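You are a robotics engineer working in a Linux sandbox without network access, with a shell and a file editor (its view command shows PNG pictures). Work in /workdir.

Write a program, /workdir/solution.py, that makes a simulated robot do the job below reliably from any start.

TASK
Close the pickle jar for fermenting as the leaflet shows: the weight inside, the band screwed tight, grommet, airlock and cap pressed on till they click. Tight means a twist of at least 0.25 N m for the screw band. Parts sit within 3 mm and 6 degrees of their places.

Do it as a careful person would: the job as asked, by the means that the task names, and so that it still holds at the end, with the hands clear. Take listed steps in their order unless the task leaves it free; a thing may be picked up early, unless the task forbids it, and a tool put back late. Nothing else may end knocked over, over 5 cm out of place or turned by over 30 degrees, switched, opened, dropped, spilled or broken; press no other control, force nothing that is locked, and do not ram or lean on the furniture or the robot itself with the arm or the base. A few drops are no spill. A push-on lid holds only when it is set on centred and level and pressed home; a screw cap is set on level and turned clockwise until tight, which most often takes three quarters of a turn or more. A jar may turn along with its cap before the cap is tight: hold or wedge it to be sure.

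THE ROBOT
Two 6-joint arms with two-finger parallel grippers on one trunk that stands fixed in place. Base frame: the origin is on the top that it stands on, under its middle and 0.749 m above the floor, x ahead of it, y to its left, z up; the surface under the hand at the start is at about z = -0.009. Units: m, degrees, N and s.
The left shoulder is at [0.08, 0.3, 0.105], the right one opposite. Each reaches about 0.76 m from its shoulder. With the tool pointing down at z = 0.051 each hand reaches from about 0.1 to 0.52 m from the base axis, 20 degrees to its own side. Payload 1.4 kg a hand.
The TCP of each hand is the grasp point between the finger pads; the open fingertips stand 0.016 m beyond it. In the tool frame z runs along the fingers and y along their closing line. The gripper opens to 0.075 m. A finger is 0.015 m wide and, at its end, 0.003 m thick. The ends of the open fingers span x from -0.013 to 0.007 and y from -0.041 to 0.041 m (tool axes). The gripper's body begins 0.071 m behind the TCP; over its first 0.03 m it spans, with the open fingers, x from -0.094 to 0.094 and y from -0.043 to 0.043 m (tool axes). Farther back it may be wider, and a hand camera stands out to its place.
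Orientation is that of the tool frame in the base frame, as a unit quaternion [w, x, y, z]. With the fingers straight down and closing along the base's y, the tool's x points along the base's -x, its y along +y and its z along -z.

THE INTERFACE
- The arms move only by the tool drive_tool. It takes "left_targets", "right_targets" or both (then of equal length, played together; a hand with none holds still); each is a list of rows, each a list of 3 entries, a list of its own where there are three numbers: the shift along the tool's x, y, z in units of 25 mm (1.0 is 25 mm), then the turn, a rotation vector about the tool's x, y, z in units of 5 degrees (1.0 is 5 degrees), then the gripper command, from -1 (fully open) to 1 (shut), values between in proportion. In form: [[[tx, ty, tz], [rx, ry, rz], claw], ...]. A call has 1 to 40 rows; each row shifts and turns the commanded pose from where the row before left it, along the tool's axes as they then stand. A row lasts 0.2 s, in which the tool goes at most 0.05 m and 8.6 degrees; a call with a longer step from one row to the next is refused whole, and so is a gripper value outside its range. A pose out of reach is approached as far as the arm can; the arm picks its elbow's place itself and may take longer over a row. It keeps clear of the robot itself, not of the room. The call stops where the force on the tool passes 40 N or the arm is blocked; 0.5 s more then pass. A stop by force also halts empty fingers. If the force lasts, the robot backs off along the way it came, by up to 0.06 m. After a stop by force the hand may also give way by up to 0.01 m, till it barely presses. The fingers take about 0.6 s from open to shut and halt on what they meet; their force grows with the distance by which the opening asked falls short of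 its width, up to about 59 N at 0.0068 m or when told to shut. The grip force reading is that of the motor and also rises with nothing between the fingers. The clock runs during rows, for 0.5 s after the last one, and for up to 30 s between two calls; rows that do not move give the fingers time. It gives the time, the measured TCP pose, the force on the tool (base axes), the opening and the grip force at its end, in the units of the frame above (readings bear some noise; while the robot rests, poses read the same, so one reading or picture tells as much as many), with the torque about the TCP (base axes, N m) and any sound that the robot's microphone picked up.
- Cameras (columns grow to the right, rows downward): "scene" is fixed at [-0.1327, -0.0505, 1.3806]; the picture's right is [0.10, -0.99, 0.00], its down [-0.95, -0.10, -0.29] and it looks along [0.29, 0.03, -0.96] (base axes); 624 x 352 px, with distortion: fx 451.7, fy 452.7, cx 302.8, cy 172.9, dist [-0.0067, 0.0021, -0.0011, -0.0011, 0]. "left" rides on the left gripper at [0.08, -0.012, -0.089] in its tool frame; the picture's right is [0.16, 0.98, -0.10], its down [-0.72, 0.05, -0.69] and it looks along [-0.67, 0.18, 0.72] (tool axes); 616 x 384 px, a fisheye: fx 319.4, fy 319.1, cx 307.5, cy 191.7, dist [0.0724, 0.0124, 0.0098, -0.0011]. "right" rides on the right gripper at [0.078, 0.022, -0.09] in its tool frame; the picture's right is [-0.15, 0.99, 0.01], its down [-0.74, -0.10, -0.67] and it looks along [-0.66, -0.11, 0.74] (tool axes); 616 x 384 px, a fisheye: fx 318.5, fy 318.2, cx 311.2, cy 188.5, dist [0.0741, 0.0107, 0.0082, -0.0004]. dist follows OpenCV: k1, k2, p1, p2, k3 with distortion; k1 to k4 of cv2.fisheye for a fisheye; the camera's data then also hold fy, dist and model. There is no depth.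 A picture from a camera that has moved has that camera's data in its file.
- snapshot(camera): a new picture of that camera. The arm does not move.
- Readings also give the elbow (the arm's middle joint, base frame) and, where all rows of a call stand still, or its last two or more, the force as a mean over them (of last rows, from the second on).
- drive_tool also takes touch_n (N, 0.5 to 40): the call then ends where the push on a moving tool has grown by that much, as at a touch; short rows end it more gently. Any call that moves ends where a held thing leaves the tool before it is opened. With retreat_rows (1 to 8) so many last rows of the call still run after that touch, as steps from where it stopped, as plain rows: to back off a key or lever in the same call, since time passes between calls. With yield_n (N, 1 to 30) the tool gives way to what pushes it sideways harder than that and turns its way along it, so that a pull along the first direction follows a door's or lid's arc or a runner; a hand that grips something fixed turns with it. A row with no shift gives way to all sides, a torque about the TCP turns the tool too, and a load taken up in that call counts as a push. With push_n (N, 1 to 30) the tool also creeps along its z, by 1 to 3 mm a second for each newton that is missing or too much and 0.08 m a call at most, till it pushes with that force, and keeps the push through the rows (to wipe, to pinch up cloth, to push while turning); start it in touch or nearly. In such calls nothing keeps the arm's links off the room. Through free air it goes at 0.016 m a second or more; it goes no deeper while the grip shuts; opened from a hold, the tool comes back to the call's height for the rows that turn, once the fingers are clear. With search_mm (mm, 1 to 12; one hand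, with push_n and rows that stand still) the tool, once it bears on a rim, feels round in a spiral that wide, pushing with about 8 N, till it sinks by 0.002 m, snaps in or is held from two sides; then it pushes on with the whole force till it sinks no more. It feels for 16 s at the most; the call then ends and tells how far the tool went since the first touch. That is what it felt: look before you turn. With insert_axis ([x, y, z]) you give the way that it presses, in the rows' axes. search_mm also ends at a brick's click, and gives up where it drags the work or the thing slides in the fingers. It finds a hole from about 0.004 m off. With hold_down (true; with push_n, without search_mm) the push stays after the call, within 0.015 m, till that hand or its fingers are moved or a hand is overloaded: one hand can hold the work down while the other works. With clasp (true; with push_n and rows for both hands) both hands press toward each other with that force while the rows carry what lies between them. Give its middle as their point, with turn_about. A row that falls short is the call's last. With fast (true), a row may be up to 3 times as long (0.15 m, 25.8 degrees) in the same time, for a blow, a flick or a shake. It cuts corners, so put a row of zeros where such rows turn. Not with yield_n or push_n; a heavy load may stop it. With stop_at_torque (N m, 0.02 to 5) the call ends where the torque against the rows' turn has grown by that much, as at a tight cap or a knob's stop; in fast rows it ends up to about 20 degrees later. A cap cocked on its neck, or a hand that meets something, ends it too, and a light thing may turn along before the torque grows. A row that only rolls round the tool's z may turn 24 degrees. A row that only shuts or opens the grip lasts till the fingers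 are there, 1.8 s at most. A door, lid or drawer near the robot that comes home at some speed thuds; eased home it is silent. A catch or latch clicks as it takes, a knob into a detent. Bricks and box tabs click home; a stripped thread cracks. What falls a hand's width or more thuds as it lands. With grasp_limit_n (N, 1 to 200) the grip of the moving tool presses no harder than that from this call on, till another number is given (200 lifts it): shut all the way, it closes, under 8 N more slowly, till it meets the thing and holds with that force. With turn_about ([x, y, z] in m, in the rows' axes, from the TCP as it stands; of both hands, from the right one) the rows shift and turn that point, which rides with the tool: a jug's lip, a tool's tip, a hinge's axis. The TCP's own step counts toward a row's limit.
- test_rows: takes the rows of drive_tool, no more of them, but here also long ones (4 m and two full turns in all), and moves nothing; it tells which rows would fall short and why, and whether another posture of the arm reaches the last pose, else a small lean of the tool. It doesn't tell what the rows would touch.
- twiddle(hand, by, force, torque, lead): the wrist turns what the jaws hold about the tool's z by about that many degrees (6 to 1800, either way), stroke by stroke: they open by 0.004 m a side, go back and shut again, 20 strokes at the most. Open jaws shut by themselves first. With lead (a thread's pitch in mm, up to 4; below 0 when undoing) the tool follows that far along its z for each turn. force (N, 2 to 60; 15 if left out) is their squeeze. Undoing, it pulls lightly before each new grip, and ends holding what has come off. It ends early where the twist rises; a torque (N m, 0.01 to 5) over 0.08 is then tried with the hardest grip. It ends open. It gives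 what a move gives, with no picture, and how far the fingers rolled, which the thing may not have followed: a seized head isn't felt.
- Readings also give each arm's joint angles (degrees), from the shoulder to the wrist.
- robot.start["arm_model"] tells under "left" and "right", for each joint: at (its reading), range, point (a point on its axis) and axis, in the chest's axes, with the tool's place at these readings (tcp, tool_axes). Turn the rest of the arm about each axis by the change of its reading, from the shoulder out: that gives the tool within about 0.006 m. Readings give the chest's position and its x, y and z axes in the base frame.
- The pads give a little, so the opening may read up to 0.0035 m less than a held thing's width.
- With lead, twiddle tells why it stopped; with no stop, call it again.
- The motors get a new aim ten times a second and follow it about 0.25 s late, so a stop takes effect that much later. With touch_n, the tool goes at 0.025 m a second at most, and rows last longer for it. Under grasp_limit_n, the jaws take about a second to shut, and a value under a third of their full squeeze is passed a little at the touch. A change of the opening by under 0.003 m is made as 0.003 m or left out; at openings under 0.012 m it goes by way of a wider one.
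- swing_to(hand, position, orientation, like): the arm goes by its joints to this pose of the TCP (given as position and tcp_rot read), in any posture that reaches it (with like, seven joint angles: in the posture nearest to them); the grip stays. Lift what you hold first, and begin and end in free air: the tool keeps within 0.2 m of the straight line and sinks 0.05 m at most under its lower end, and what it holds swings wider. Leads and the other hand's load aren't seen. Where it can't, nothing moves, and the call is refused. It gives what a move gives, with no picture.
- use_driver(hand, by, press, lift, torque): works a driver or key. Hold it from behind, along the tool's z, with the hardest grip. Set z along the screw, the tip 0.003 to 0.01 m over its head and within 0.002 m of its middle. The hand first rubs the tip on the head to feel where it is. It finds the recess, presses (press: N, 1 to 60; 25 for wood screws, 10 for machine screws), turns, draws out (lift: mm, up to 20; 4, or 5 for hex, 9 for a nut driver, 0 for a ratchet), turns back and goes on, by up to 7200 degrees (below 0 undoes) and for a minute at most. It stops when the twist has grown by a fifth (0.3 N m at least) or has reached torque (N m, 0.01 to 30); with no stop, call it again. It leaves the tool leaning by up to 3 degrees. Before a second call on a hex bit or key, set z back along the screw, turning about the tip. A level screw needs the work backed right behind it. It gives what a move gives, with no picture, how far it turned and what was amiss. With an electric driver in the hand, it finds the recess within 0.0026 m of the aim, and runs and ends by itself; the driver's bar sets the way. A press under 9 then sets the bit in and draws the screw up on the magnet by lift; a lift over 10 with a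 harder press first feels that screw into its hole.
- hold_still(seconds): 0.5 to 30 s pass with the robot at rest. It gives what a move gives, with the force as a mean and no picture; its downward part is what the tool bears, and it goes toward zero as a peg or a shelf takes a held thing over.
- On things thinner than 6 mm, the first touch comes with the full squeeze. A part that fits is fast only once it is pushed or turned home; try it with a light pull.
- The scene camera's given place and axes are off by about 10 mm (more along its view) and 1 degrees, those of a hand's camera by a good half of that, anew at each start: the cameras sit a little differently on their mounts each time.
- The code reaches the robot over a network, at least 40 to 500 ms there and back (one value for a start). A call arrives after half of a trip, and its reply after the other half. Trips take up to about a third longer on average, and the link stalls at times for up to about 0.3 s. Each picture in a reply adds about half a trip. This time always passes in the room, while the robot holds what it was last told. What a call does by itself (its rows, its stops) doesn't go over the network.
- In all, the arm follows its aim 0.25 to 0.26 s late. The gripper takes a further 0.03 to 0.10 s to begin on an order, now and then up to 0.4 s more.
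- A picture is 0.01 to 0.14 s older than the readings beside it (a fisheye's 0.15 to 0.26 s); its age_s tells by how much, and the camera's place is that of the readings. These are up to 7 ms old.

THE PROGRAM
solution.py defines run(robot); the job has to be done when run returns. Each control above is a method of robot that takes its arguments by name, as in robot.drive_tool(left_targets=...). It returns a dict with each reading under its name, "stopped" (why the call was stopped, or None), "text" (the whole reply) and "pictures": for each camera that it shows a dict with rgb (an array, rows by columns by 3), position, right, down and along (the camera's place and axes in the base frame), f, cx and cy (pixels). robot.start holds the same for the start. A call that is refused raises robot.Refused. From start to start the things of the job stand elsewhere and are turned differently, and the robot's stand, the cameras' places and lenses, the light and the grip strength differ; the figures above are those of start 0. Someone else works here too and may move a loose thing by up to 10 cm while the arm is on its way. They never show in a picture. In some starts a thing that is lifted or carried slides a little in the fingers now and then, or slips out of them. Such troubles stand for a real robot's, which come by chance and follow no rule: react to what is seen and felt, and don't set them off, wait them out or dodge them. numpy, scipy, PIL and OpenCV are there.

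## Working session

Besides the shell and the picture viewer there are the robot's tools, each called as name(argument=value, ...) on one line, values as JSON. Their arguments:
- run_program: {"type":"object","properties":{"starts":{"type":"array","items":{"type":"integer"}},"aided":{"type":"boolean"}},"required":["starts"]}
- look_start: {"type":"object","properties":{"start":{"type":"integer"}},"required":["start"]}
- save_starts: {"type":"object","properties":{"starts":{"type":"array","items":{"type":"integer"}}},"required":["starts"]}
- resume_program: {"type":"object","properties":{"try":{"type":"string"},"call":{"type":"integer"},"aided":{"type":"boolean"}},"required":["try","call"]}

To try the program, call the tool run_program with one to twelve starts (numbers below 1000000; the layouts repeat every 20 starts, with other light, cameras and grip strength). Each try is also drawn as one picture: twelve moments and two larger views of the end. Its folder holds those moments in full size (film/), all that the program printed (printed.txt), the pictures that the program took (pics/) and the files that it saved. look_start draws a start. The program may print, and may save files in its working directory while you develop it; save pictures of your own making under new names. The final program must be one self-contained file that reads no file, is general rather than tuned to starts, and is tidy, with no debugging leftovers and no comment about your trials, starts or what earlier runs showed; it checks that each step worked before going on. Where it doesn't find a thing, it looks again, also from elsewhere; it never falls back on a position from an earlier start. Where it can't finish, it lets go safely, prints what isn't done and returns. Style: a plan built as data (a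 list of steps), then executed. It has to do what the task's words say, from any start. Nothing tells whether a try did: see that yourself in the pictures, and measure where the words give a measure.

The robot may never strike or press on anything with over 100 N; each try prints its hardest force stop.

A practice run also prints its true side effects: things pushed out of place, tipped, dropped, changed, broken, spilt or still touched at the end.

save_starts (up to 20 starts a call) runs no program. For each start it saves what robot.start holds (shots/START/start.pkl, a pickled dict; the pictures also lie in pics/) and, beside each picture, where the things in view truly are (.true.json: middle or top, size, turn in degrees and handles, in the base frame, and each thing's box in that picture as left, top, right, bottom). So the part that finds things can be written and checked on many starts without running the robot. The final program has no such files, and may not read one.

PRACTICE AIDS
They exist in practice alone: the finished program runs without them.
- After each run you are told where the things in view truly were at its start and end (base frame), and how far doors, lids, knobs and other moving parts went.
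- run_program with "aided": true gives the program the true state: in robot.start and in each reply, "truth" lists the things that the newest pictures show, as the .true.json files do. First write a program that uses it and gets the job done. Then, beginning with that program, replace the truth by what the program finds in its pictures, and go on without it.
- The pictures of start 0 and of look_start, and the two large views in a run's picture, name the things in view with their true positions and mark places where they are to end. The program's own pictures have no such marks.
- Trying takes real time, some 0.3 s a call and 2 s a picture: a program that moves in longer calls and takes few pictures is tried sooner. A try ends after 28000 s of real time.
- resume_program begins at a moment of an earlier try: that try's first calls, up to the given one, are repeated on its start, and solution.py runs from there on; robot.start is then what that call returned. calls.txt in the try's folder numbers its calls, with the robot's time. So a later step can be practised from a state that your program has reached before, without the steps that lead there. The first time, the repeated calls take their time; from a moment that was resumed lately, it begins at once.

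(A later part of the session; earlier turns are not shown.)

```bash
cd /workdir; ls; wc -l src/*.py; echo; tail -40 /tmp/plan.txt; echo; tail -30 /tmp/flip.txt
```

```text
build.sh
dev
final_029.py
pics
runs
shots
solution.py
src
src_016
src_018
src_020
src_022
src_024
src_027
src_028
src_029
start0
v
   163 src/s1_geom.py
   384 src/s2_vision.py
   201 src/s3_calib.py
   294 src/s4_world.py
   244 src/s5_arm.py
   195 src/s6_cell.py
   338 src/s7_hands.py
   415 src/s8_job.py
  2234 total

2 [35  4] ja:l10 ->[28  5]t0 we:l10 ri:l10 li:l10 ba:l38/c9 gr:r16 ai:r20 fl:r28 ca:r24 38s
3 [20 13] ja:l10 ->[26  7]t0 we:l12 ri:l10 li:r16 ba:l10 gr:l10 ai:r22 fl:r28 ca:r24 46s
4 [15  6] ja:l10 ->[24  2]t0 we:l10 ri:l10 li:r12 ba:l12 gr:l10 ai:r16 fl:NONE fl:r75/c19 ->[39 -1]t25 fl:r24 ca:r20 78s
5 [34  7] ja:l12 ->[31  2]t0 we:l12 ri:l10 li:NONE li:l-25 ->[25 18]t0 li:l12 ba:l28 gr:l12 ai:r20 fl:l24 ca:r24 215s
7 [41 19] ja:l10 ->[24  0]t0 we:r30 ri:l10 li:NONE li:l-30 ->[26 14]t0 li:l10 ba:r36 gr:l10 ai:l16 fl:r24 ca:r20 588s
10 [22  4] we:NONE we:l-0 ->[44 30]t0 we:l10 ri:r16 li:l10 ba:l10 gr:l10 ai:r18 fl:r26 ca:r22 453s
12 [30 -9] ja:r12 ->[28 -4]t0 we:l18 ri:l14 li:l14 ba:l16 gr:l16 ai:r18 fl:r26 ca:r22 69s
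14 [28  7] ja:l10 ->[29  0]t0 we:r36 ri:l10 li:l12 ba:l32 gr:r12 ai:r20 fl:r24 ca:r22 92s
15 [ 27 -15] ja:r14 ->[28  4]t0 we:l12 ri:l18 li:l10 ba:l12 gr:r14 ai:r20 fl:r28 ca:r22 76s
16 [40  4] ja:l18 ->[31  0]t0 we:r38 ri:l14 li:l16 ba:l16 gr:r16 ai:r24 fl:l28 ca:r24 62s
17 [28 -4] ja:r10 ->[28  0]t0 we:r12 ri:l12 li:r12 ba:l14 gr:r12 ai:r18 fl:r24 ca:r22 93s
19 [20 -5] ja:r10 ->[21 -3]t0 we:l12 ri:l10 li:l12 ba:l12 gr:l12 ai:r16 fl:l26 ca:r20 73s

16 screw band 90 [0.02 0.11] ba:NONE ba:l85/c17 ->[27 -4]t30 ba:NONE ba:r-40/c8 ->[27 -4]t0 ba:l20 20s
13 screw band 90 [0.07 0.1 ] ba:NONE ba:l90/c19 ->[21  0]t35 ba:NONE ba:r-45 ->[25 -1]t10 ba:l10 21s
0 screw band 180 [-0.11 -0.03] ba:NONE ba:r-135/c24 ->[28 -4]t55 ba:NONE ba:l-50 ->[26 -0]t10 ba:l10 21s
2 screw band 180 [-0.1   0.12] ba:NONE ba:l-135/c22 ->[42 23]t55 ba:NONE ba:l90/c17 ->[ 27 -10]t30 ba:NONE ba:r50 ->[ 27 -10]t0 ba:l14 38s
3 vented lid 180 [-0.02  0.11] li:NONE li:l150/c27 ->[43 26]t60 li:NONE li:l85/c16 ->[43 30]t40 li:NONE li:l85/c16 ->[43 30]t40 li:NONE li:l85/c16 ->[43 30]t40 SETBACK there is no good grip on the vented lid 50s
17 vented lid 180 [-0.03  0.08] li:NONE li:l-135/c21 ->[27 10]t60 li:NONE li:l60/c10 ->[27 10]t10 li:r10 40s
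18 sealing ring 180 [-0.06  0.06] ri:NONE ri:l-140/c24 ->[28 -0]t60 ri:NONE ri:r85/c16 ->[27 -0]t35 ri:NONE ri:l-45 ->[25 -2]t5 ri:l18 49s
17 airlock cap 90 [0.14 0.  ] ca:NONE ca:r90/c19 ->[ 43 -25]t35 ca:NONE ca:r90/c16 ->[ 43 -25]t35 ca:NONE ca:r90/c16 ->[ 43 -25]t35 ca:NONE ca:r90/c16 ->[ 43 -25]t35 SETBACK there is no good grip on the airlock cap 36s
5 sealing ring 180 [-0.1  0. ] ri:NONE ri:NONE ba:l15 ->[40 22]t0 ri:NONE ri:l-135/c22 ->[20 48]t168 SETBACK there is no way to stand the sealing ring up 80s
17 airlock cap 90 [0.09 0.08] ca:NONE ca:l-60/c16 ->[26 13]t20 ca:l24 5s
10 airlock cap 180 [0.09 0.05] ca:NONE ca:l-140/c25 ->[43 30]t55 ca:NONE ca:l65/c15 ->[37 10]t20 ca:l20 23s
6 airlock cap 180 [-0.11  0.04] ca:NONE ca:l-140/c23 ->[43 30]t55 ca:NONE ca:l65/c13 ->[25  0]t20 ca:l30 20s
15 airlock float 90 [-0.03  0.14] fl:NONE fl:l-45 ->[28  0]t0 fl:r22 5s
4 airlock float 90 [0.1  0.01] fl:NONE fl:l-120/c21 ->[44 28]t90 fl:NONE fl:l-50 ->[33 -0]t10 fl:r24 55s
6 airlock float 180 [0.04 0.14] fl:NONE fl:l150/c28 ->[25  1]t110 fl:NONE fl:r-50/c10 ->[26  1]t10 fl:l32 52s
5 glass weight 138 [-0.1  0.1] we:NONE we:l-95/c20 ->[41 24]t40 we:NONE we:l85/c17 ->[41 23]t30 we:NONE we:l80/c15 ->[41 23]t25 we:l12 19s
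18 airlock float 180 [-0.11 -0.02] fl:NONE fl:l-140/c24 ->[25  1]t110 fl:NONE fl:r-45 ->[24  0]t0 fl:l30 31s
7 grommet 52 [-0.08  0.11] gr:l20 0s
12 grommet 52 [0.11 0.09] gr:r24 0s
3 grommet 90 [-0.09  0.07] gr:NONE gr:NONE SETBACK there is no way to grip the grommet 1s
7 grommet 90 [-0.15 -0.05] gr:NONE gr:r-50 ->[25  0]t15 gr:l12 7s
11 glass weight 138 [0.08 0.08] we:NONE we:r-120/c23 ->[26  5]t45 we:NONE we:l65/c13 ->[25  2]t15 we:r10 22s
14 grommet 180 [-0.04  0.1 ] gr:NONE gr:l-140/c25 ->[41 19]t100 gr:NONE gr:r-50/c9 ->[27 -6]t15 gr:l10 30s
12 grommet 180 [-0.07  0.06] gr:NONE gr:l-135/c22 ->[28  6]t110 gr:NONE gr:l-45 ->[27  6]t5 gr:r12 32s
9 airlock 90 [-0.07  0.09] ai:NONE ai:NONE SETBACK there is no way to grip the airlock 4s
11 airlock 180 [-0.1  -0.03] ai:NONE ai:NONE SETBACK there is no way to grip the airlock 2s
12 airlock 90 [0.02 0.1 ] ai:NONE ai:l75/c19 ->[24  6]t90 ai:l58/c9 13s
18 airlock 180 [0.12 0.08] ai:NONE ai:l-135/c24 ->[26  1]t100 ai:l58/c10 6s
```

```bash
cd /workdir; cat src/s6_cell.py
```

```text
# ---------------------------------------------------------------- planning and looking

# Joint angles of the left arm in degrees; the right arm mirrors them.
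PARKED, ASIDE = (45, 114, -78, -1, 0, 0), (95, 80, -30, -3, 0, 0)
SURVEY = [(28, 106, -85, 0, -42, -83), (-15, 106, -85, 0, -42, -83), (-15, 110, -87, -7, 0, 0),
          (-52, 112, -88, -2, 0, 0), (-62, 106, -85, 0, 42, 83)]
YAWS = np.arange(-180, 180, 7.5) * DEG
# What the robot wants kept free: a gap between its arms, and a box of this half size round the base of each.
BERTH, GUARD = 0.022, np.array([0.042, 0.1, 0.066])


class Workcell:
    """Both arms and the scene camera, with the moves and looks that every skill is made of."""

    def __init__(self, robot):
        self.link, self.scene_camera, self.world = Link(robot), FixedCamera(), None
        self.arms = [Arm(self.link, 'left'), Arm(self.link, 'right')]
        self.tours = dict.fromkeys(self.arms, 0)
        self.berth = BERTH

    def other(self, arm):
        return self.arms[arm.side == 'left']

    def look(self, arm=None):
        """A view from an arm's camera, or from the scene camera."""
        view = arm.look() if arm else View(self.link.picture('scene'), self.scene_camera)
        view.arms = [body for each in self.arms
                     for body in each.model.bodies(each.joints, each.width)[:2 if each is arm else None]]
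        return view

    def room(self, arm, joints, opening=None, ignore=(), low=False, alone=False):
        """The least gap that an arm leaves at each of several postures; if alone, once the other arm is aside."""
        middles, radii = arm.spheres(joints, max(arm.width, arm.opening) if opening is None else opening)
        other = self.other(arm)
        others, other_radii = other.spheres(other.posture(ASIDE) if alone else other.joints, other.width)
        berth = BERTH if alone else self.berth
        between = [((cdist(points, others) - other_radii).min(1) - radii).min() - berth for points in middles]
        as_read = middles + (arm.model.linkage.pose(joints)[0] - arm.model.pose(joints).place)[:, None]
        guards = [(box_distance(as_read - each.model.linkage.base, GUARD) - radii)[:, radii < 0.045].min(1)
                  for each in self.arms]
        things = self.world.room(middles[:, :-1], radii[:-1], ignore, low & (radii[:-1] < 0.02))
        return np.min([things, arm.own_room(joints, middles, radii), between, *guards], 0)

    def way_out(self, arm, joints):
        """Postures that lead up from a given one, each as far from everything as a short step can get."""
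        postures, steps = [joints], 0.015 * inclined((0, 25, 50), 45)
        while len(postures) < 12 and self.room(arm, postures[-1][None]) < 0.03:
            tool = arm.model.pose(postures[-1])
            options = np.array([arm.model.joints(arm.within_reach(tool.shifted(step))) for step in steps])
            postures.append(options[np.argmax(self.room(arm, options) - (arm.model.slack(options) < 0))])
        return postures

    def routes(self, arm, goal):
        """Yields paths of joint angles to a goal, the low and plain ones first."""
        for exits in (lambda joints: [joints], lambda joints: self.way_out(arm, joints)):
            leaving, arriving = exits(arm.joints), exits(goal)[::-1]
            ends = leaving[-1], arriving[0]
            lowest = min(arm.model.pose(joints).place[2] for joints in ends)
            for height, reach in [(-1, 1), *product(np.arange(lowest + 0.02, 0.39, 0.025), (1, 0.26, 0.2))]:
                raised = [arm.raised(joints, height, 1) for joints in ends]
                drawn_in = [arm.raised(joints, height, reach) for joints in ends]
                yield arm.path([*leaving, raised[0], *drawn_in, raised[1], *arriving])

    def route(self, arm, goal):
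        """The first path to a goal that keeps well clear of everything, or else the clearest one, or None."""
        ends = np.array([arm.joints, goal])
        if not self.world:
            return arm.path(ends)
        end_rooms, end_places = self.room(arm, ends) - MM, arm.model.pose(ends).place * FLAT
        best, best_lack = None, np.inf
        for path in self.routes(arm, goal):
            room, gone = self.room(arm, path), cdist(arm.model.pose(path).place * FLAT, end_places)
            lack = (np.minimum(0.015, (end_rooms + 0.3 * gone).min(1)) - room).max()
            if lack < 0:
                return path
            if lack < best_lack and room.min() > min(3 * MM, end_rooms.min() - 2 * MM):
                best, best_lack = path, lack
        return best

    def travel(self, arm, goal):
        """Moves an arm to a posture, after the other one if that is in the way."""
        if self.world and self.room(arm, goal[None]) < min(0.012, self.room(arm, goal[None], alone=True)):
            self.make_way(arm, goal)
        path = self.route(arm, goal)
        if path is None:
            self.make_way(arm, goal)
            path = self.route(arm, goal)
        self.pursue(arm, path)

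    def make_way(self, arm, goal):
        """Parks the other arm, or leans it right aside if an arm has to work near its shoulder."""
        other, ends = self.other(arm), arm.model.pose(np.array([arm.joints, goal])).place
        self.park(other, ASIDE if norm((ends - other.model.linkage.base) * FLAT).min() < 0.3 else PARKED)

    def park(self, arm, posture=PARKED):
        if min(abs(arm.posture(each) - arm.joints).max() for each in (posture, ASIDE)) > 5 * DEG:
            self.pursue(arm, self.route(arm, arm.posture(posture)))

    def pursue(self, arm, path):
        if path is None:
            raise Setback('there is no free way for the arm')
        if arm.follow(path):
            self.berth = min(self.berth + 0.015, 0.05)
            raise Setback('the arm was stopped on its way')

    def best_posture(self, arm, tools, costs, rate):
        """The index and the cost of the best of an array of tool poses; rate gives more costs for those in reach."""
        joints = arm.model.joints(tools)
        slack = arm.model.slack(joints)
        costs = costs + abs(joints[:, 4]) + 0.7 * abs(joints[:, 5]) + 3 * np.maximum(0, 8 * DEG - slack)
        usable = np.flatnonzero((slack > 2 * DEG) & np.isfinite(costs))
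        if not len(usable):
            return 0, np.inf
        costs = costs[usable] + rate(tools[usable], joints[usable])
        return usable[costs.argmin()], costs.min()

    def watch(self, arm, point, beside=None):
        """Aims an empty hand's camera at a point between its open fingers, across the view of the other hand."""
        yaws, pitches, distances = grid(YAWS[::2], np.arange(3, 45, 8) * DEG, np.arange(0.19, 0.4, 0.02)).T
        axes, eye = hand_axes(yaws, pitches), arm.model.mount.place
        rays = apply(axes, unit([0.018, 0, 0.03] - eye))
        tools = Pose(point - along(distances, rays) - apply(axes, eye), axes)
        other = self.other(arm)
        costs = 20 * distances
        if beside:
            costs += 4 * dot(rays, unit(point - other.model.camera_on(other.tool).place)) ** 2
        others, radii = other.spheres(other.joints, other.width)

        def rate(poses, joints):
            to_eyes = unit(poses.place + apply(poses.axes, eye) - point)
            lines = point + along(np.arange(0.04, 0.18, 0.02)[:, None], to_eyes)
            hidden = (cdist(lines.reshape(-1, 3), others) - radii).reshape(len(lines), len(joints), -1).min((0, 2))
            hidden = np.minimum(hidden, self.world.room(np.swapaxes(lines[1:], 0, 1), 0))
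            cramped = self.room(arm, joints, FULL_OPENING) < 0.014
            return np.where(cramped, np.inf, 150 * np.maximum(0, 0.02 - hidden) + 0.2 * abs(joints - arm.joints).sum(1))

        index, cost = self.best_posture(arm, tools, costs, rate)
        if np.isfinite(cost):
            arm.opening = FULL_OPENING
            self.travel(arm, arm.model.joints(tools[index]))
        return np.isfinite(cost)

    def tour(self, arm):
        """Views of the table from an empty hand, from somewhat different places each time."""
        views, veer = [], (0, 8, -7, 4)[self.tours[arm] % 4] * DEG * np.eye(6)[0]
        self.tours[arm] += 1
        arm.opening = 0.0
        for joints in arm.posture(SURVEY) + veer:
            with suppress(Setback):
                if not self.world or self.room(arm, joints[None], alone=True) > 0.012:
                    self.travel(arm, joints)
                    views.append(self.look(arm))
        self.park(arm)
        return views

    def survey(self, _):
        """Looks over the table from many places, calibrates the arms and finds the parts."""
        self.world = None
        for arm in self.arms:
            arm.opening = 0.0
            arm.follow(arm.path([arm.joints, arm.raised(arm.joints, 0.2, 1), arm.raised(arm.joints, 0.27, 0.22),
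                                 arm.posture(PARKED)]))
        views = [self.look()] + [view for arm in self.arms for view in self.tour(arm)]
        world = World(views, self.arms)
        if sum(world.note(part, world.search(views, part)) for part in PARTS) < len(PARTS) - 2:
            raise Setback('too few of the parts were seen')
        self.world = world

    def close_view(self, point):
        """A view of a point from the nearest empty hand that can get one."""
        for arm in sorted(self.arms, key=lambda each: norm(each.model.linkage.base - point)):
            if not arm.load and self.watch(arm, point):
                return self.look(arm)
        raise Setback('no hand can get a close view')

    def find(self, part):
        """Looks for a part: from where the cameras are, from all round, and from close to whatever might be it."""
        world, views = self.world, [self.look(arm) for arm in (None, *self.arms)]
        for arm in (None, *(each for each in self.arms if not each.load)):
            with suppress(Setback):
                views += self.tour(arm) + [self.look()] if arm else []
            world.poses[part] = likeliest = world.search(views, part)
            if likeliest.support * world.odds(likeliest.place) > 1.5 * part.proof:
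                return
            with suppress(Setback):
                if likeliest.support > 0.4 * part.proof:
                    middle = likeliest.at(part.shape.middle)
                    views.append(self.close_view(middle))
                    seen = world.match(views[-1:], part, world.ways_to_rest(part, middle), 0.014)
                    if world.note(part, world.right_way_round(views[-1:], part, seen, 2 * likeliest.axis), 1.2):
                        return
        if not world.note(part, world.poses.pop(part)):
            raise Setback(f'the {part.name} is nowhere to be seen')
```

```bash
cd /workdir; cat src/s7_hands.py
```

```text
# ---------------------------------------------------------------- taking and setting down

LIGHT_GRIP, FIRM_GRIP = 8, 50  # newtons
HEAVY = 6  # newtons: less than the jar weighs, and more than any other part seems to
TIPPED = 7 * DEG  # a part that seems to lean less than this stands level
AWKWARD, HOPELESS = 16, 40  # the costs of a poor grip, and of a part that cannot be gripped at all
FINE_REACH = 0.44  # how far from its base an arm can fit a part finely
STEEP = 42 * DEG  # the greatest pitch of the hand at which it can press a part down
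LEAST_ROOM, PADDING = 1.5 * MM, 8 * MM  # the gap that the hand should leave, and how much the models overstate sizes


def crowding(room, least=LEAST_ROOM):
    """The cost of leaving little room round the hand."""
    return np.where(room < least, np.inf, 300 * np.maximum(0, 0.012 - room))


def stretching(joints, bend=52 * DEG):
    """The cost of an elbow that is bent by less than an angle, so that the hand cannot be placed finely."""
    return 7 * np.maximum(0, joints[:, 2] + bend)


class Handler(Workcell):
    """Picks parts up however they lie, and sets them down."""

    def __init__(self, robot):
        super().__init__(robot)
        self.failed_grips, self.least_room = [], LEAST_ROOM

    @contextmanager
    def trying(self, tool):
        """Remembers a grip if what is done with it fails, so that another one is tried next."""
        self.failed_grips.append(tool)
        yield
        self.failed_grips.pop()

    def pitch_costs(self, arm, part, foot):
        """Pitches of the hand from a part's axis, and their costs, if its foot has to be held at a given place.

        With no such place, they tell how hard it will be to stand the part upright.
        """
        if foot is None:
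            pitches = np.arange(-145, 170, 5)
            return pitches * DEG, abs(pitches - 10) / 12 + np.interp(abs(pitches), (50, 70, 135, 170), (0, 9, 9, 17))
        pitches = np.arange(10, 68 if part is AIRLOCK else 40, 2) * DEG
        axes = hand_axes(arm.bearing_to(foot), pitches)
        joints = arm.model.joints(Pose(foot + part.grip.height * UP - apply(axes, PINCH), axes))
        usable = arm.model.slack(joints) > 6 * DEG
        overreach = max(0, norm((foot - arm.model.linkage.base) * FLAT) - FINE_REACH) * (part not in (JAR, AIRLOCK))
        return pitches[usable], (8 * pitches + stretching(joints, 36 * DEG))[usable] + 150 * overreach

    def choose_grip(self, arm, part, foot, near=0.0):
        """The cost of the best grip on a part, and its tool pose. near is the cost of moving the joints."""
        pose, grip = self.world.poses[part], part.grip
        pitches, costs = self.pitch_costs(arm, part, foot)
        if not len(pitches):
            return np.inf, None
        axes = frame(pose.axis) @ hand_axes(*grid(YAWS, pitches).T)
        slant = np.minimum(abs(axes[:, 2, 1]) * grip.opening / 2, (3 + 3 * norm(pose.axis * FLAT) ** 2) * MM)
        pinch, lowest = pose.at(grip.height), pose.to_world(part.shape.hull)[:, 2].min() + 2 * MM + PINCH_HEIGHT + slant
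        tools = Pose(pinch - apply(axes, PINCH + arm.sign * grip.offset * LEFT), axes)
        tools = tools.shifted(along(np.maximum(0, lowest - pinch[2]), UP))
        from_above = (axes[:, 2, 2] < -0.6) & (axes[:, 2, 0] < (0.42 if grip.offset else 0.65))
        costs = np.where(from_above, np.tile(costs, len(YAWS)) + 150 * slant + 20 * axes[:, 2, 1] ** 4, np.inf)
        for failed in self.failed_grips:
            costs += 3 * (norm(tools.place - failed.place) < 0.04) * (abs(axes[..., 1] @ failed.axes[:, 1]) > 0.92)
        ignore = [part, JAR] if self.world.on_jar(pinch) else [part]

        def rate(poses, joints):
            backed = arm.model.joints(poses.shifted(-0.025 * poses.axis))
            room = np.minimum(*(self.room(arm, each, grip.opening, ignore, low=True, alone=True)
                                for each in (joints, backed)))
            return crowding(room, self.least_room) + stretching(joints) + near * abs(joints - arm.joints).sum(1)

        index, cost = self.best_posture(arm, tools, costs, rate)
        return cost + 4 * abs(norm((pose.place - arm.model.linkage.base) * FLAT) - 0.3), tools[index]

    def grip_cost(self, part, foot):
        return min(HOPELESS, *(self.choose_grip(arm.unloaded(), part, foot)[0] for arm in self.arms))

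    def fetch_cost(self, part, foot):
        """How hard it is to get a part into a good grip, at once or by way of setting it down elsewhere."""
        cost = self.grip_cost(part, foot)
        return cost if cost < 7 else min(cost, 5 + self.grip_cost(part, None))

    def examine(self, arm, part):
        """Looks at a part from close by and notes how it lies. Tells whether it stands level on the ground."""
        world, view = self.world, self.look(arm)
        known = world.poses.pop(part)
        guesses = world.ways_to_rest(part, known.at(part.shape.middle)) + [known]
        pose = world.right_way_round([view], part, world.match([view], part, guesses, 0.014, 0.7), 2 * known.axis)
        if pose.support < 2 * part.proof:
            pose = best_of([pose, world.search([view], part)])
        if not world.note(part, pose):
            raise Setback(f'the {part.name} is not where it was')
        middle = pose.at(part.shape.middle)
        level = world.ways_to_rest(part, middle * FLAT)[0]
        if angle_between(pose.axis, UP) > TIPPED or abs(level.place - pose.place)[2] > 6 * MM:
            return False
        foot = middle - part.shape.middle * UP
        world.poses[part] = Pose(foot, np.eye(3), doubt=depth_doubt(view, part.shape, middle))
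        self.weigh_height(part, level.place[2], 1.5 * MM)
        return True

    def weigh_height(self, part, height, doubt):
        """Corrects where a picture showed a part to be by what else is known of the height of its foot."""
        pose = self.world.poses[part]
        pose.place = blend([(pose.place, pose.doubt), (pose.place * FLAT + height * UP, scatter(UP, doubt, 0.1))])

    def standoff(self, arm, part, tool):
        """A posture a little behind a grip, or above that if there is no room, from which to look at the part."""
        backed = tool.shifted(-0.025 * tool.axis)
        options = np.array([arm.model.joints(arm.within_reach(backed.shifted(0.02 * way)))
                            for way in (-tool.axis, UP, 0)])
        return options[np.minimum(self.room(arm, options, ignore=[part], alone=True), 0.01).argmax()]

    def grasp(self, part, foot=None, leeway=HOPELESS - AWKWARD):
        """Grips a part so that its foot can be held at a given place, and returns the arm.

        Returns None if that is worse by more than leeway than setting the part down elsewhere first.
        """
        for _ in range(4):
            offers = {arm: self.choose_grip(arm, part, foot) for arm in self.arms}
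            arm = min(offers, key=lambda each: offers[each][0])
            cost, planned = offers[arm]
            if cost > min(AWKWARD, self.fetch_cost(part, foot)) + leeway:
                return None
            self.make_way(arm, arm.model.joints(planned))
            arm.opening = part.grip.opening
            with self.trying(planned):
                self.travel(arm, self.standoff(arm, part, planned))
            level = self.examine(arm, part)
            cost, tool = self.choose_grip(arm, part, foot, near=2)
            change = tool.seen_from(planned)
            if np.isfinite(cost) and norm(change.place) < 0.02 and norm(turn_vector(change.axes)) < 20 * DEG:
                with self.trying(tool):
                    self.close_on(arm, part, tool, level)
                self.least_room = LEAST_ROOM
                return arm
        raise Setback(f'the pictures do not agree on how the {part.name} lies')

    def close_on(self, arm, part, tool, level):
        """Brings the open fingers from close by to a tool pose, and shuts them on the part."""
        grip = part.grip
        arm.settle(tool.shifted(-0.008 * tool.axis), 1.5 * MM)
        if level and part not in (JAR, WEIGHT, AIRLOCK) and self.can_touch_ground(arm, part, tool):
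            tool = self.feel_ground(arm, part, tool)
        else:
            arm.move(tool, pace=4 * MM)
            if arm.force[2] > 9 and arm.height_over(tool) < 4 * MM:
                tool = tool.shifted((arm.height_over(tool) + MM) * UP)
        for _ in range(3):
            arm.settle(tool, MM, pace=4 * MM)
            arm.set_fingers(0.0, LIGHT_GRIP)
            if arm.height_over(tool) < 1.5 * MM:
                break
            arm.set_fingers(grip.opening)
        hold = self.world.poses[part].seen_from(arm.tool)
        arm.set_fingers(0.0, grip.force)
        if not 0.5 * grip.width < arm.width < grip.width + 0.01:
            raise Setback(f'the fingers did not close on the {part.name}')
        del self.world.poses[part]
        centring = (arm.sign * grip.offset - hold.at(grip.tip)[1]) * LEFT
        arm.load, arm.hold = part, Pose(hold.place + centring, frame(hold.axis))

    def take(self, part, *terms):
        """Grasps a part on the given terms and lifts it. Returns the arm, or None."""
        arm = self.grasp(part, *terms)
        if arm:
            with self.trying(arm.tool):
                self.lift(arm)
            self.check_hold(arm, self.look(arm), lengthwise=0.5 * MM, across=3 * MM)
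        return arm

    def lift(self, arm):
        """Raises a hand clear of what is under it. A part that brings the jar along is put back and let go."""
        tool, part = arm.tool, arm.load
        arm.move(tool.shifted(0.014 * UP), pace=5 * MM)
        if part and arm.force[2] < -HEAVY and self.world.on_jar(arm.held.place):
            arm.move(tool, pace=3 * MM)
            self.let_go(arm, tool)
            raise Setback(f'the {part.name} is fast on the jar')
        arm.move(tool.shifted(0.032 * UP))

    def can_touch_ground(self, arm, part, tool):
        lowered = arm.model.joints(tool.shifted(-part.grip.tip * UP))
        return -0.65 < tool.axes[2, 0] < 0.45 and self.room(arm, lowered[None], ignore=[part], low=True) > MM

    def feel_ground(self, arm, part, tool):
        """Touches the ground beside a part with the open fingers, and corrects its place and the grip by that."""
        pose = self.world.poses[part]
        error, before = arm.lower(tool.shifted(-part.grip.tip * UP), 4, 5 * MM), pose.place
        if error > max(5 * MM, part.grip.tip):
            raise Setback(f'the fingers did not come down beside the {part.name}')
        if abs(error) < 5 * MM:
            self.weigh_height(part, before[2] + error, 0.2 * MM)
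        return tool.shifted(pose.place - before)

    def check_hold(self, arm, view, lengthwise=1.5 * MM, across=0.6 * MM, proof=0.0):
        """Sees how the part sits between the fingers, given how sure its place along and across its axis is."""
        part, tool, held = arm.load, arm.tool, arm.held
        if arm.width < 0.8 * part.grip.width:
            return
        swings = turn(grid(spread(12, 12) if part.grip.offset else [0], spread(40, 4), [0]) * DEG)
        guesses = [held] + [tool.carrying(arm.hold.turned(each, PINCH)) for each in swings]
        tip = part.grip.tip
        seen = sight(view, part.shape, guesses, 7 * MM, part.grip.play, tip)
        if seen.support > max(proof, part.proof):
            slide = seen.at(tip) - held.at(tip)
            doubt, prior = seen.doubt[:3, :3], scatter(held.axis, lengthwise, across)
            if slide @ np.linalg.solve(doubt + prior, slide) > 5:
                prior += scatter(tool.axes[:, 1], 0.0, 4 * MM)
            arm.hold = seen.shifted(blend([(np.zeros(3), doubt), (-slide, prior)])).seen_from(tool)

    def let_go(self, arm, target, pushing=False):
        """Eases off unless told to keep pushing, opens the fingers and lifts the hand. Notes where the part is."""
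        part, rest = arm.load, target.shifted(arm.height_over(target) * UP) if pushing else arm.ease_off(target)
        self.world.poses[part], arm.load = arm.held, None
        arm.set_fingers(part.grip.width + 0.009)
        arm.move(rest.shifted(0.016 * UP), pace=6 * MM)
        arm.move(rest.shifted(0.016 * UP - 0.03 * rest.axis))

    def holding_at(self, arm, pose):
        """The tool pose, facing away from the arm's base, that holds its load at a pose."""
        tool = Pose(pose.place, frame(pose.axis)).carrying(upright(np.zeros(3)).seen_from(arm.hold))
        yaw = arm.bearing_to(pose.place) + np.pi / 2 - bearing(tool.axes[:, 1])
        return tool.turned(about(pose.axis, yaw), pose.place)

    def spot_costs(self, part, spots, arms):
        """How bad places are for standing a part: crowded, on the board's edge, near the mast or out of best reach."""
        world = self.world
        spots = spots * FLAT + along(world.ground(spots), UP)
        room = world.room(spots[..., None, :] + along([0.04, 0.11], UP), np.array([0, 0.04]), [part], low=True)
        reach = np.max([abs(norm(spots - arm.model.linkage.base) - 0.37) for arm in arms], 0)
        return (reach + 0.8 * np.maximum(0, part.shape.radius + 0.065 - room) + (room < part.shape.radius + 0.022)
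                + (abs(world.beyond_board(spots)) < part.shape.radius + 8 * MM) + np.maximum(0, 0.25 - spots[..., 0]))

    def free_spots(self, part, arms, count):
        chart = Chart(0.01, np.array([[0.21, -0.3], [0.45, 0.31]]))
        return [spot + self.world.ground(spot) * UP
                for spot, _ in chart.peaks(-self.spot_costs(part, chart.points, arms), count, 0.035)]

    def regrip_cost(self, part, pose):
        """How hard it would be to go on with a part left at a pose: to the jar, or first to stand it up."""
        poses = self.world.poses
        ready = JAR in poses and (part is AIRLOCK or angle_between(pose.axis, UP) < TIPPED)
        poses[part] = pose
        cost = self.grip_cost(part, poses[JAR].at(part.seat + 0.02) if ready else None)
        del poses[part]
        return cost

    def way_down(self, arm, spot, drop, lying):
        """The cost of the best way to leave the held part at a spot, letting it fall by drop, and its tool pose."""
        part, outward = arm.load, heading(arm.bearing_to(spot))
        level, yaws = self.holding_at(arm, upright(spot)), about(UP, YAWS[::4 if lying else 2])
        if lying:
            onward = [self.regrip_cost(part, self.world.resting(part.shape, spot, axis)) for axis in yaws @ outward]
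            costs = {side * (90 * DEG + miss): np.roll(onward, len(yaws) // 2 * (side < 0)) + 10 * abs(miss)
                     for side in (1, -1) for miss in spread(20, 10) * DEG}
        else:
            onward = self.regrip_cost(part, upright(spot))
            costs = {tilt: np.full(len(yaws), onward + 14 * abs(tilt) / part.shape.toppling)
                     for tilt in spread(0.75 * part.shape.toppling, 5 * DEG)}
        tools = []
        for tipping in about(np.cross(UP, outward), list(costs)):
            rest = self.world.resting(part.shape, spot, tipping @ UP)
            tools.append(level.turned(tipping, spot).shifted(rest.place - spot + drop * UP).turned(yaws, spot))
        tools = Pose(np.vstack([tool.place for tool in tools]), np.vstack([tool.axes for tool in tools]))

        def rate(poses, joints):
            backed = arm.model.joints(poses.shifted(0.016 * UP - 0.03 * poses.axis))
            rooms = [self.room(arm, each, part.grip.opening, low=True, alone=True) for each in (joints, backed)]
            return crowding(np.minimum(*rooms)) + stretching(joints)

        index, cost = self.best_posture(arm, tools, np.concatenate(list(costs.values())), rate)
        return cost, tools[index]

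    def set_down(self, arm, spot=None):
        """Stands the held part on a free spot as nearly upright as the hand can hold it, or else lays it down."""
        part = arm.load
        spots = self.free_spots(part, [arm], 2) + self.free_spots(part, self.arms, 2) if spot is None else [spot]
        lyings = {AIRLOCK: [True], GROMMET: [False, True], FLOAT: [False, True]}.get(part, [False])
        for drop, lying in product([0] if part is JAR else [0, 0.02, 0.045, 0.07, 0.09, 0.11, 0.13], lyings):
            cost, target = min((self.way_down(arm, each, drop, lying) for each in spots), key=lambda way: way[0])
            if np.isfinite(cost):
                hover, force = (0.02, 10) if part is JAR else (8 * MM, 3)
                self.travel(arm, arm.model.joints(arm.within_reach(target.shifted((hover + 0.017) * UP))))
                arm.settle(target.shifted(hover * UP), 2 * MM)
                arm.lower(target, force, 6 * MM)
                return self.let_go(arm, target)
        self.leave(arm)
        raise Setback(f'there is no way to stand the {part.name} up')

    def free_hands(self, keep=None):
        """Sets down what the hands hold, except for one small part."""
        for arm in self.arms:
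            if arm.load is JAR or arm.load not in (None, keep):
                self.set_down(arm)

    def leave(self, arm):
        """Lowers the held part on to whatever is under it, and lets go."""
        target = arm.tool.shifted((self.world.table - arm.held.place[2]) * UP)
        arm.lower(target, 6, 6 * MM)
        self.let_go(arm, target)

    def rearrange(self, part):
        """Moves a part that cannot be gripped well as it lies, or else a neighbour that is in the way.

        Where neither can be done, tighter grips are allowed for the next attempt.
        """
        poses = self.world.poses
        gaps = {each: norm((pose.place - poses[part].place) * FLAT) for each, pose in poses.items()
                if each is part or each not in (AIRLOCK, JAR)}
        for each in sorted(gaps, key=gaps.get):
            arm = gaps[each] < 0.11 and self.take(each)
            if arm:
                with self.trying(arm.tool):
                    return self.set_down(arm)
        del poses[part]
        self.least_room = max(self.least_room - 3 * MM, -PADDING)
        raise Setback(f'there is no way to grip the {part.name}')

    def fetch(self, part, foot):
        """Gets a part into a hand, in a grip in which its foot can be brought to a place. Returns the arm."""
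        for arm in self.arms:
            tool = arm.load is part and self.holding_at(arm, upright(foot))
            if tool and arm.slack(tool) > 2 * DEG and angle_between(tool.axis, -UP) < STEEP:
                return arm
        self.free_hands()
        if part not in self.world.poses:
            self.find(part)
        for leeway in (0, 3, 6, 12):
            arm = self.take(part, foot, leeway)
            if arm:
                return arm
            self.rearrange(part)
        raise Setback(f'there is no good grip on the {part.name}')
```

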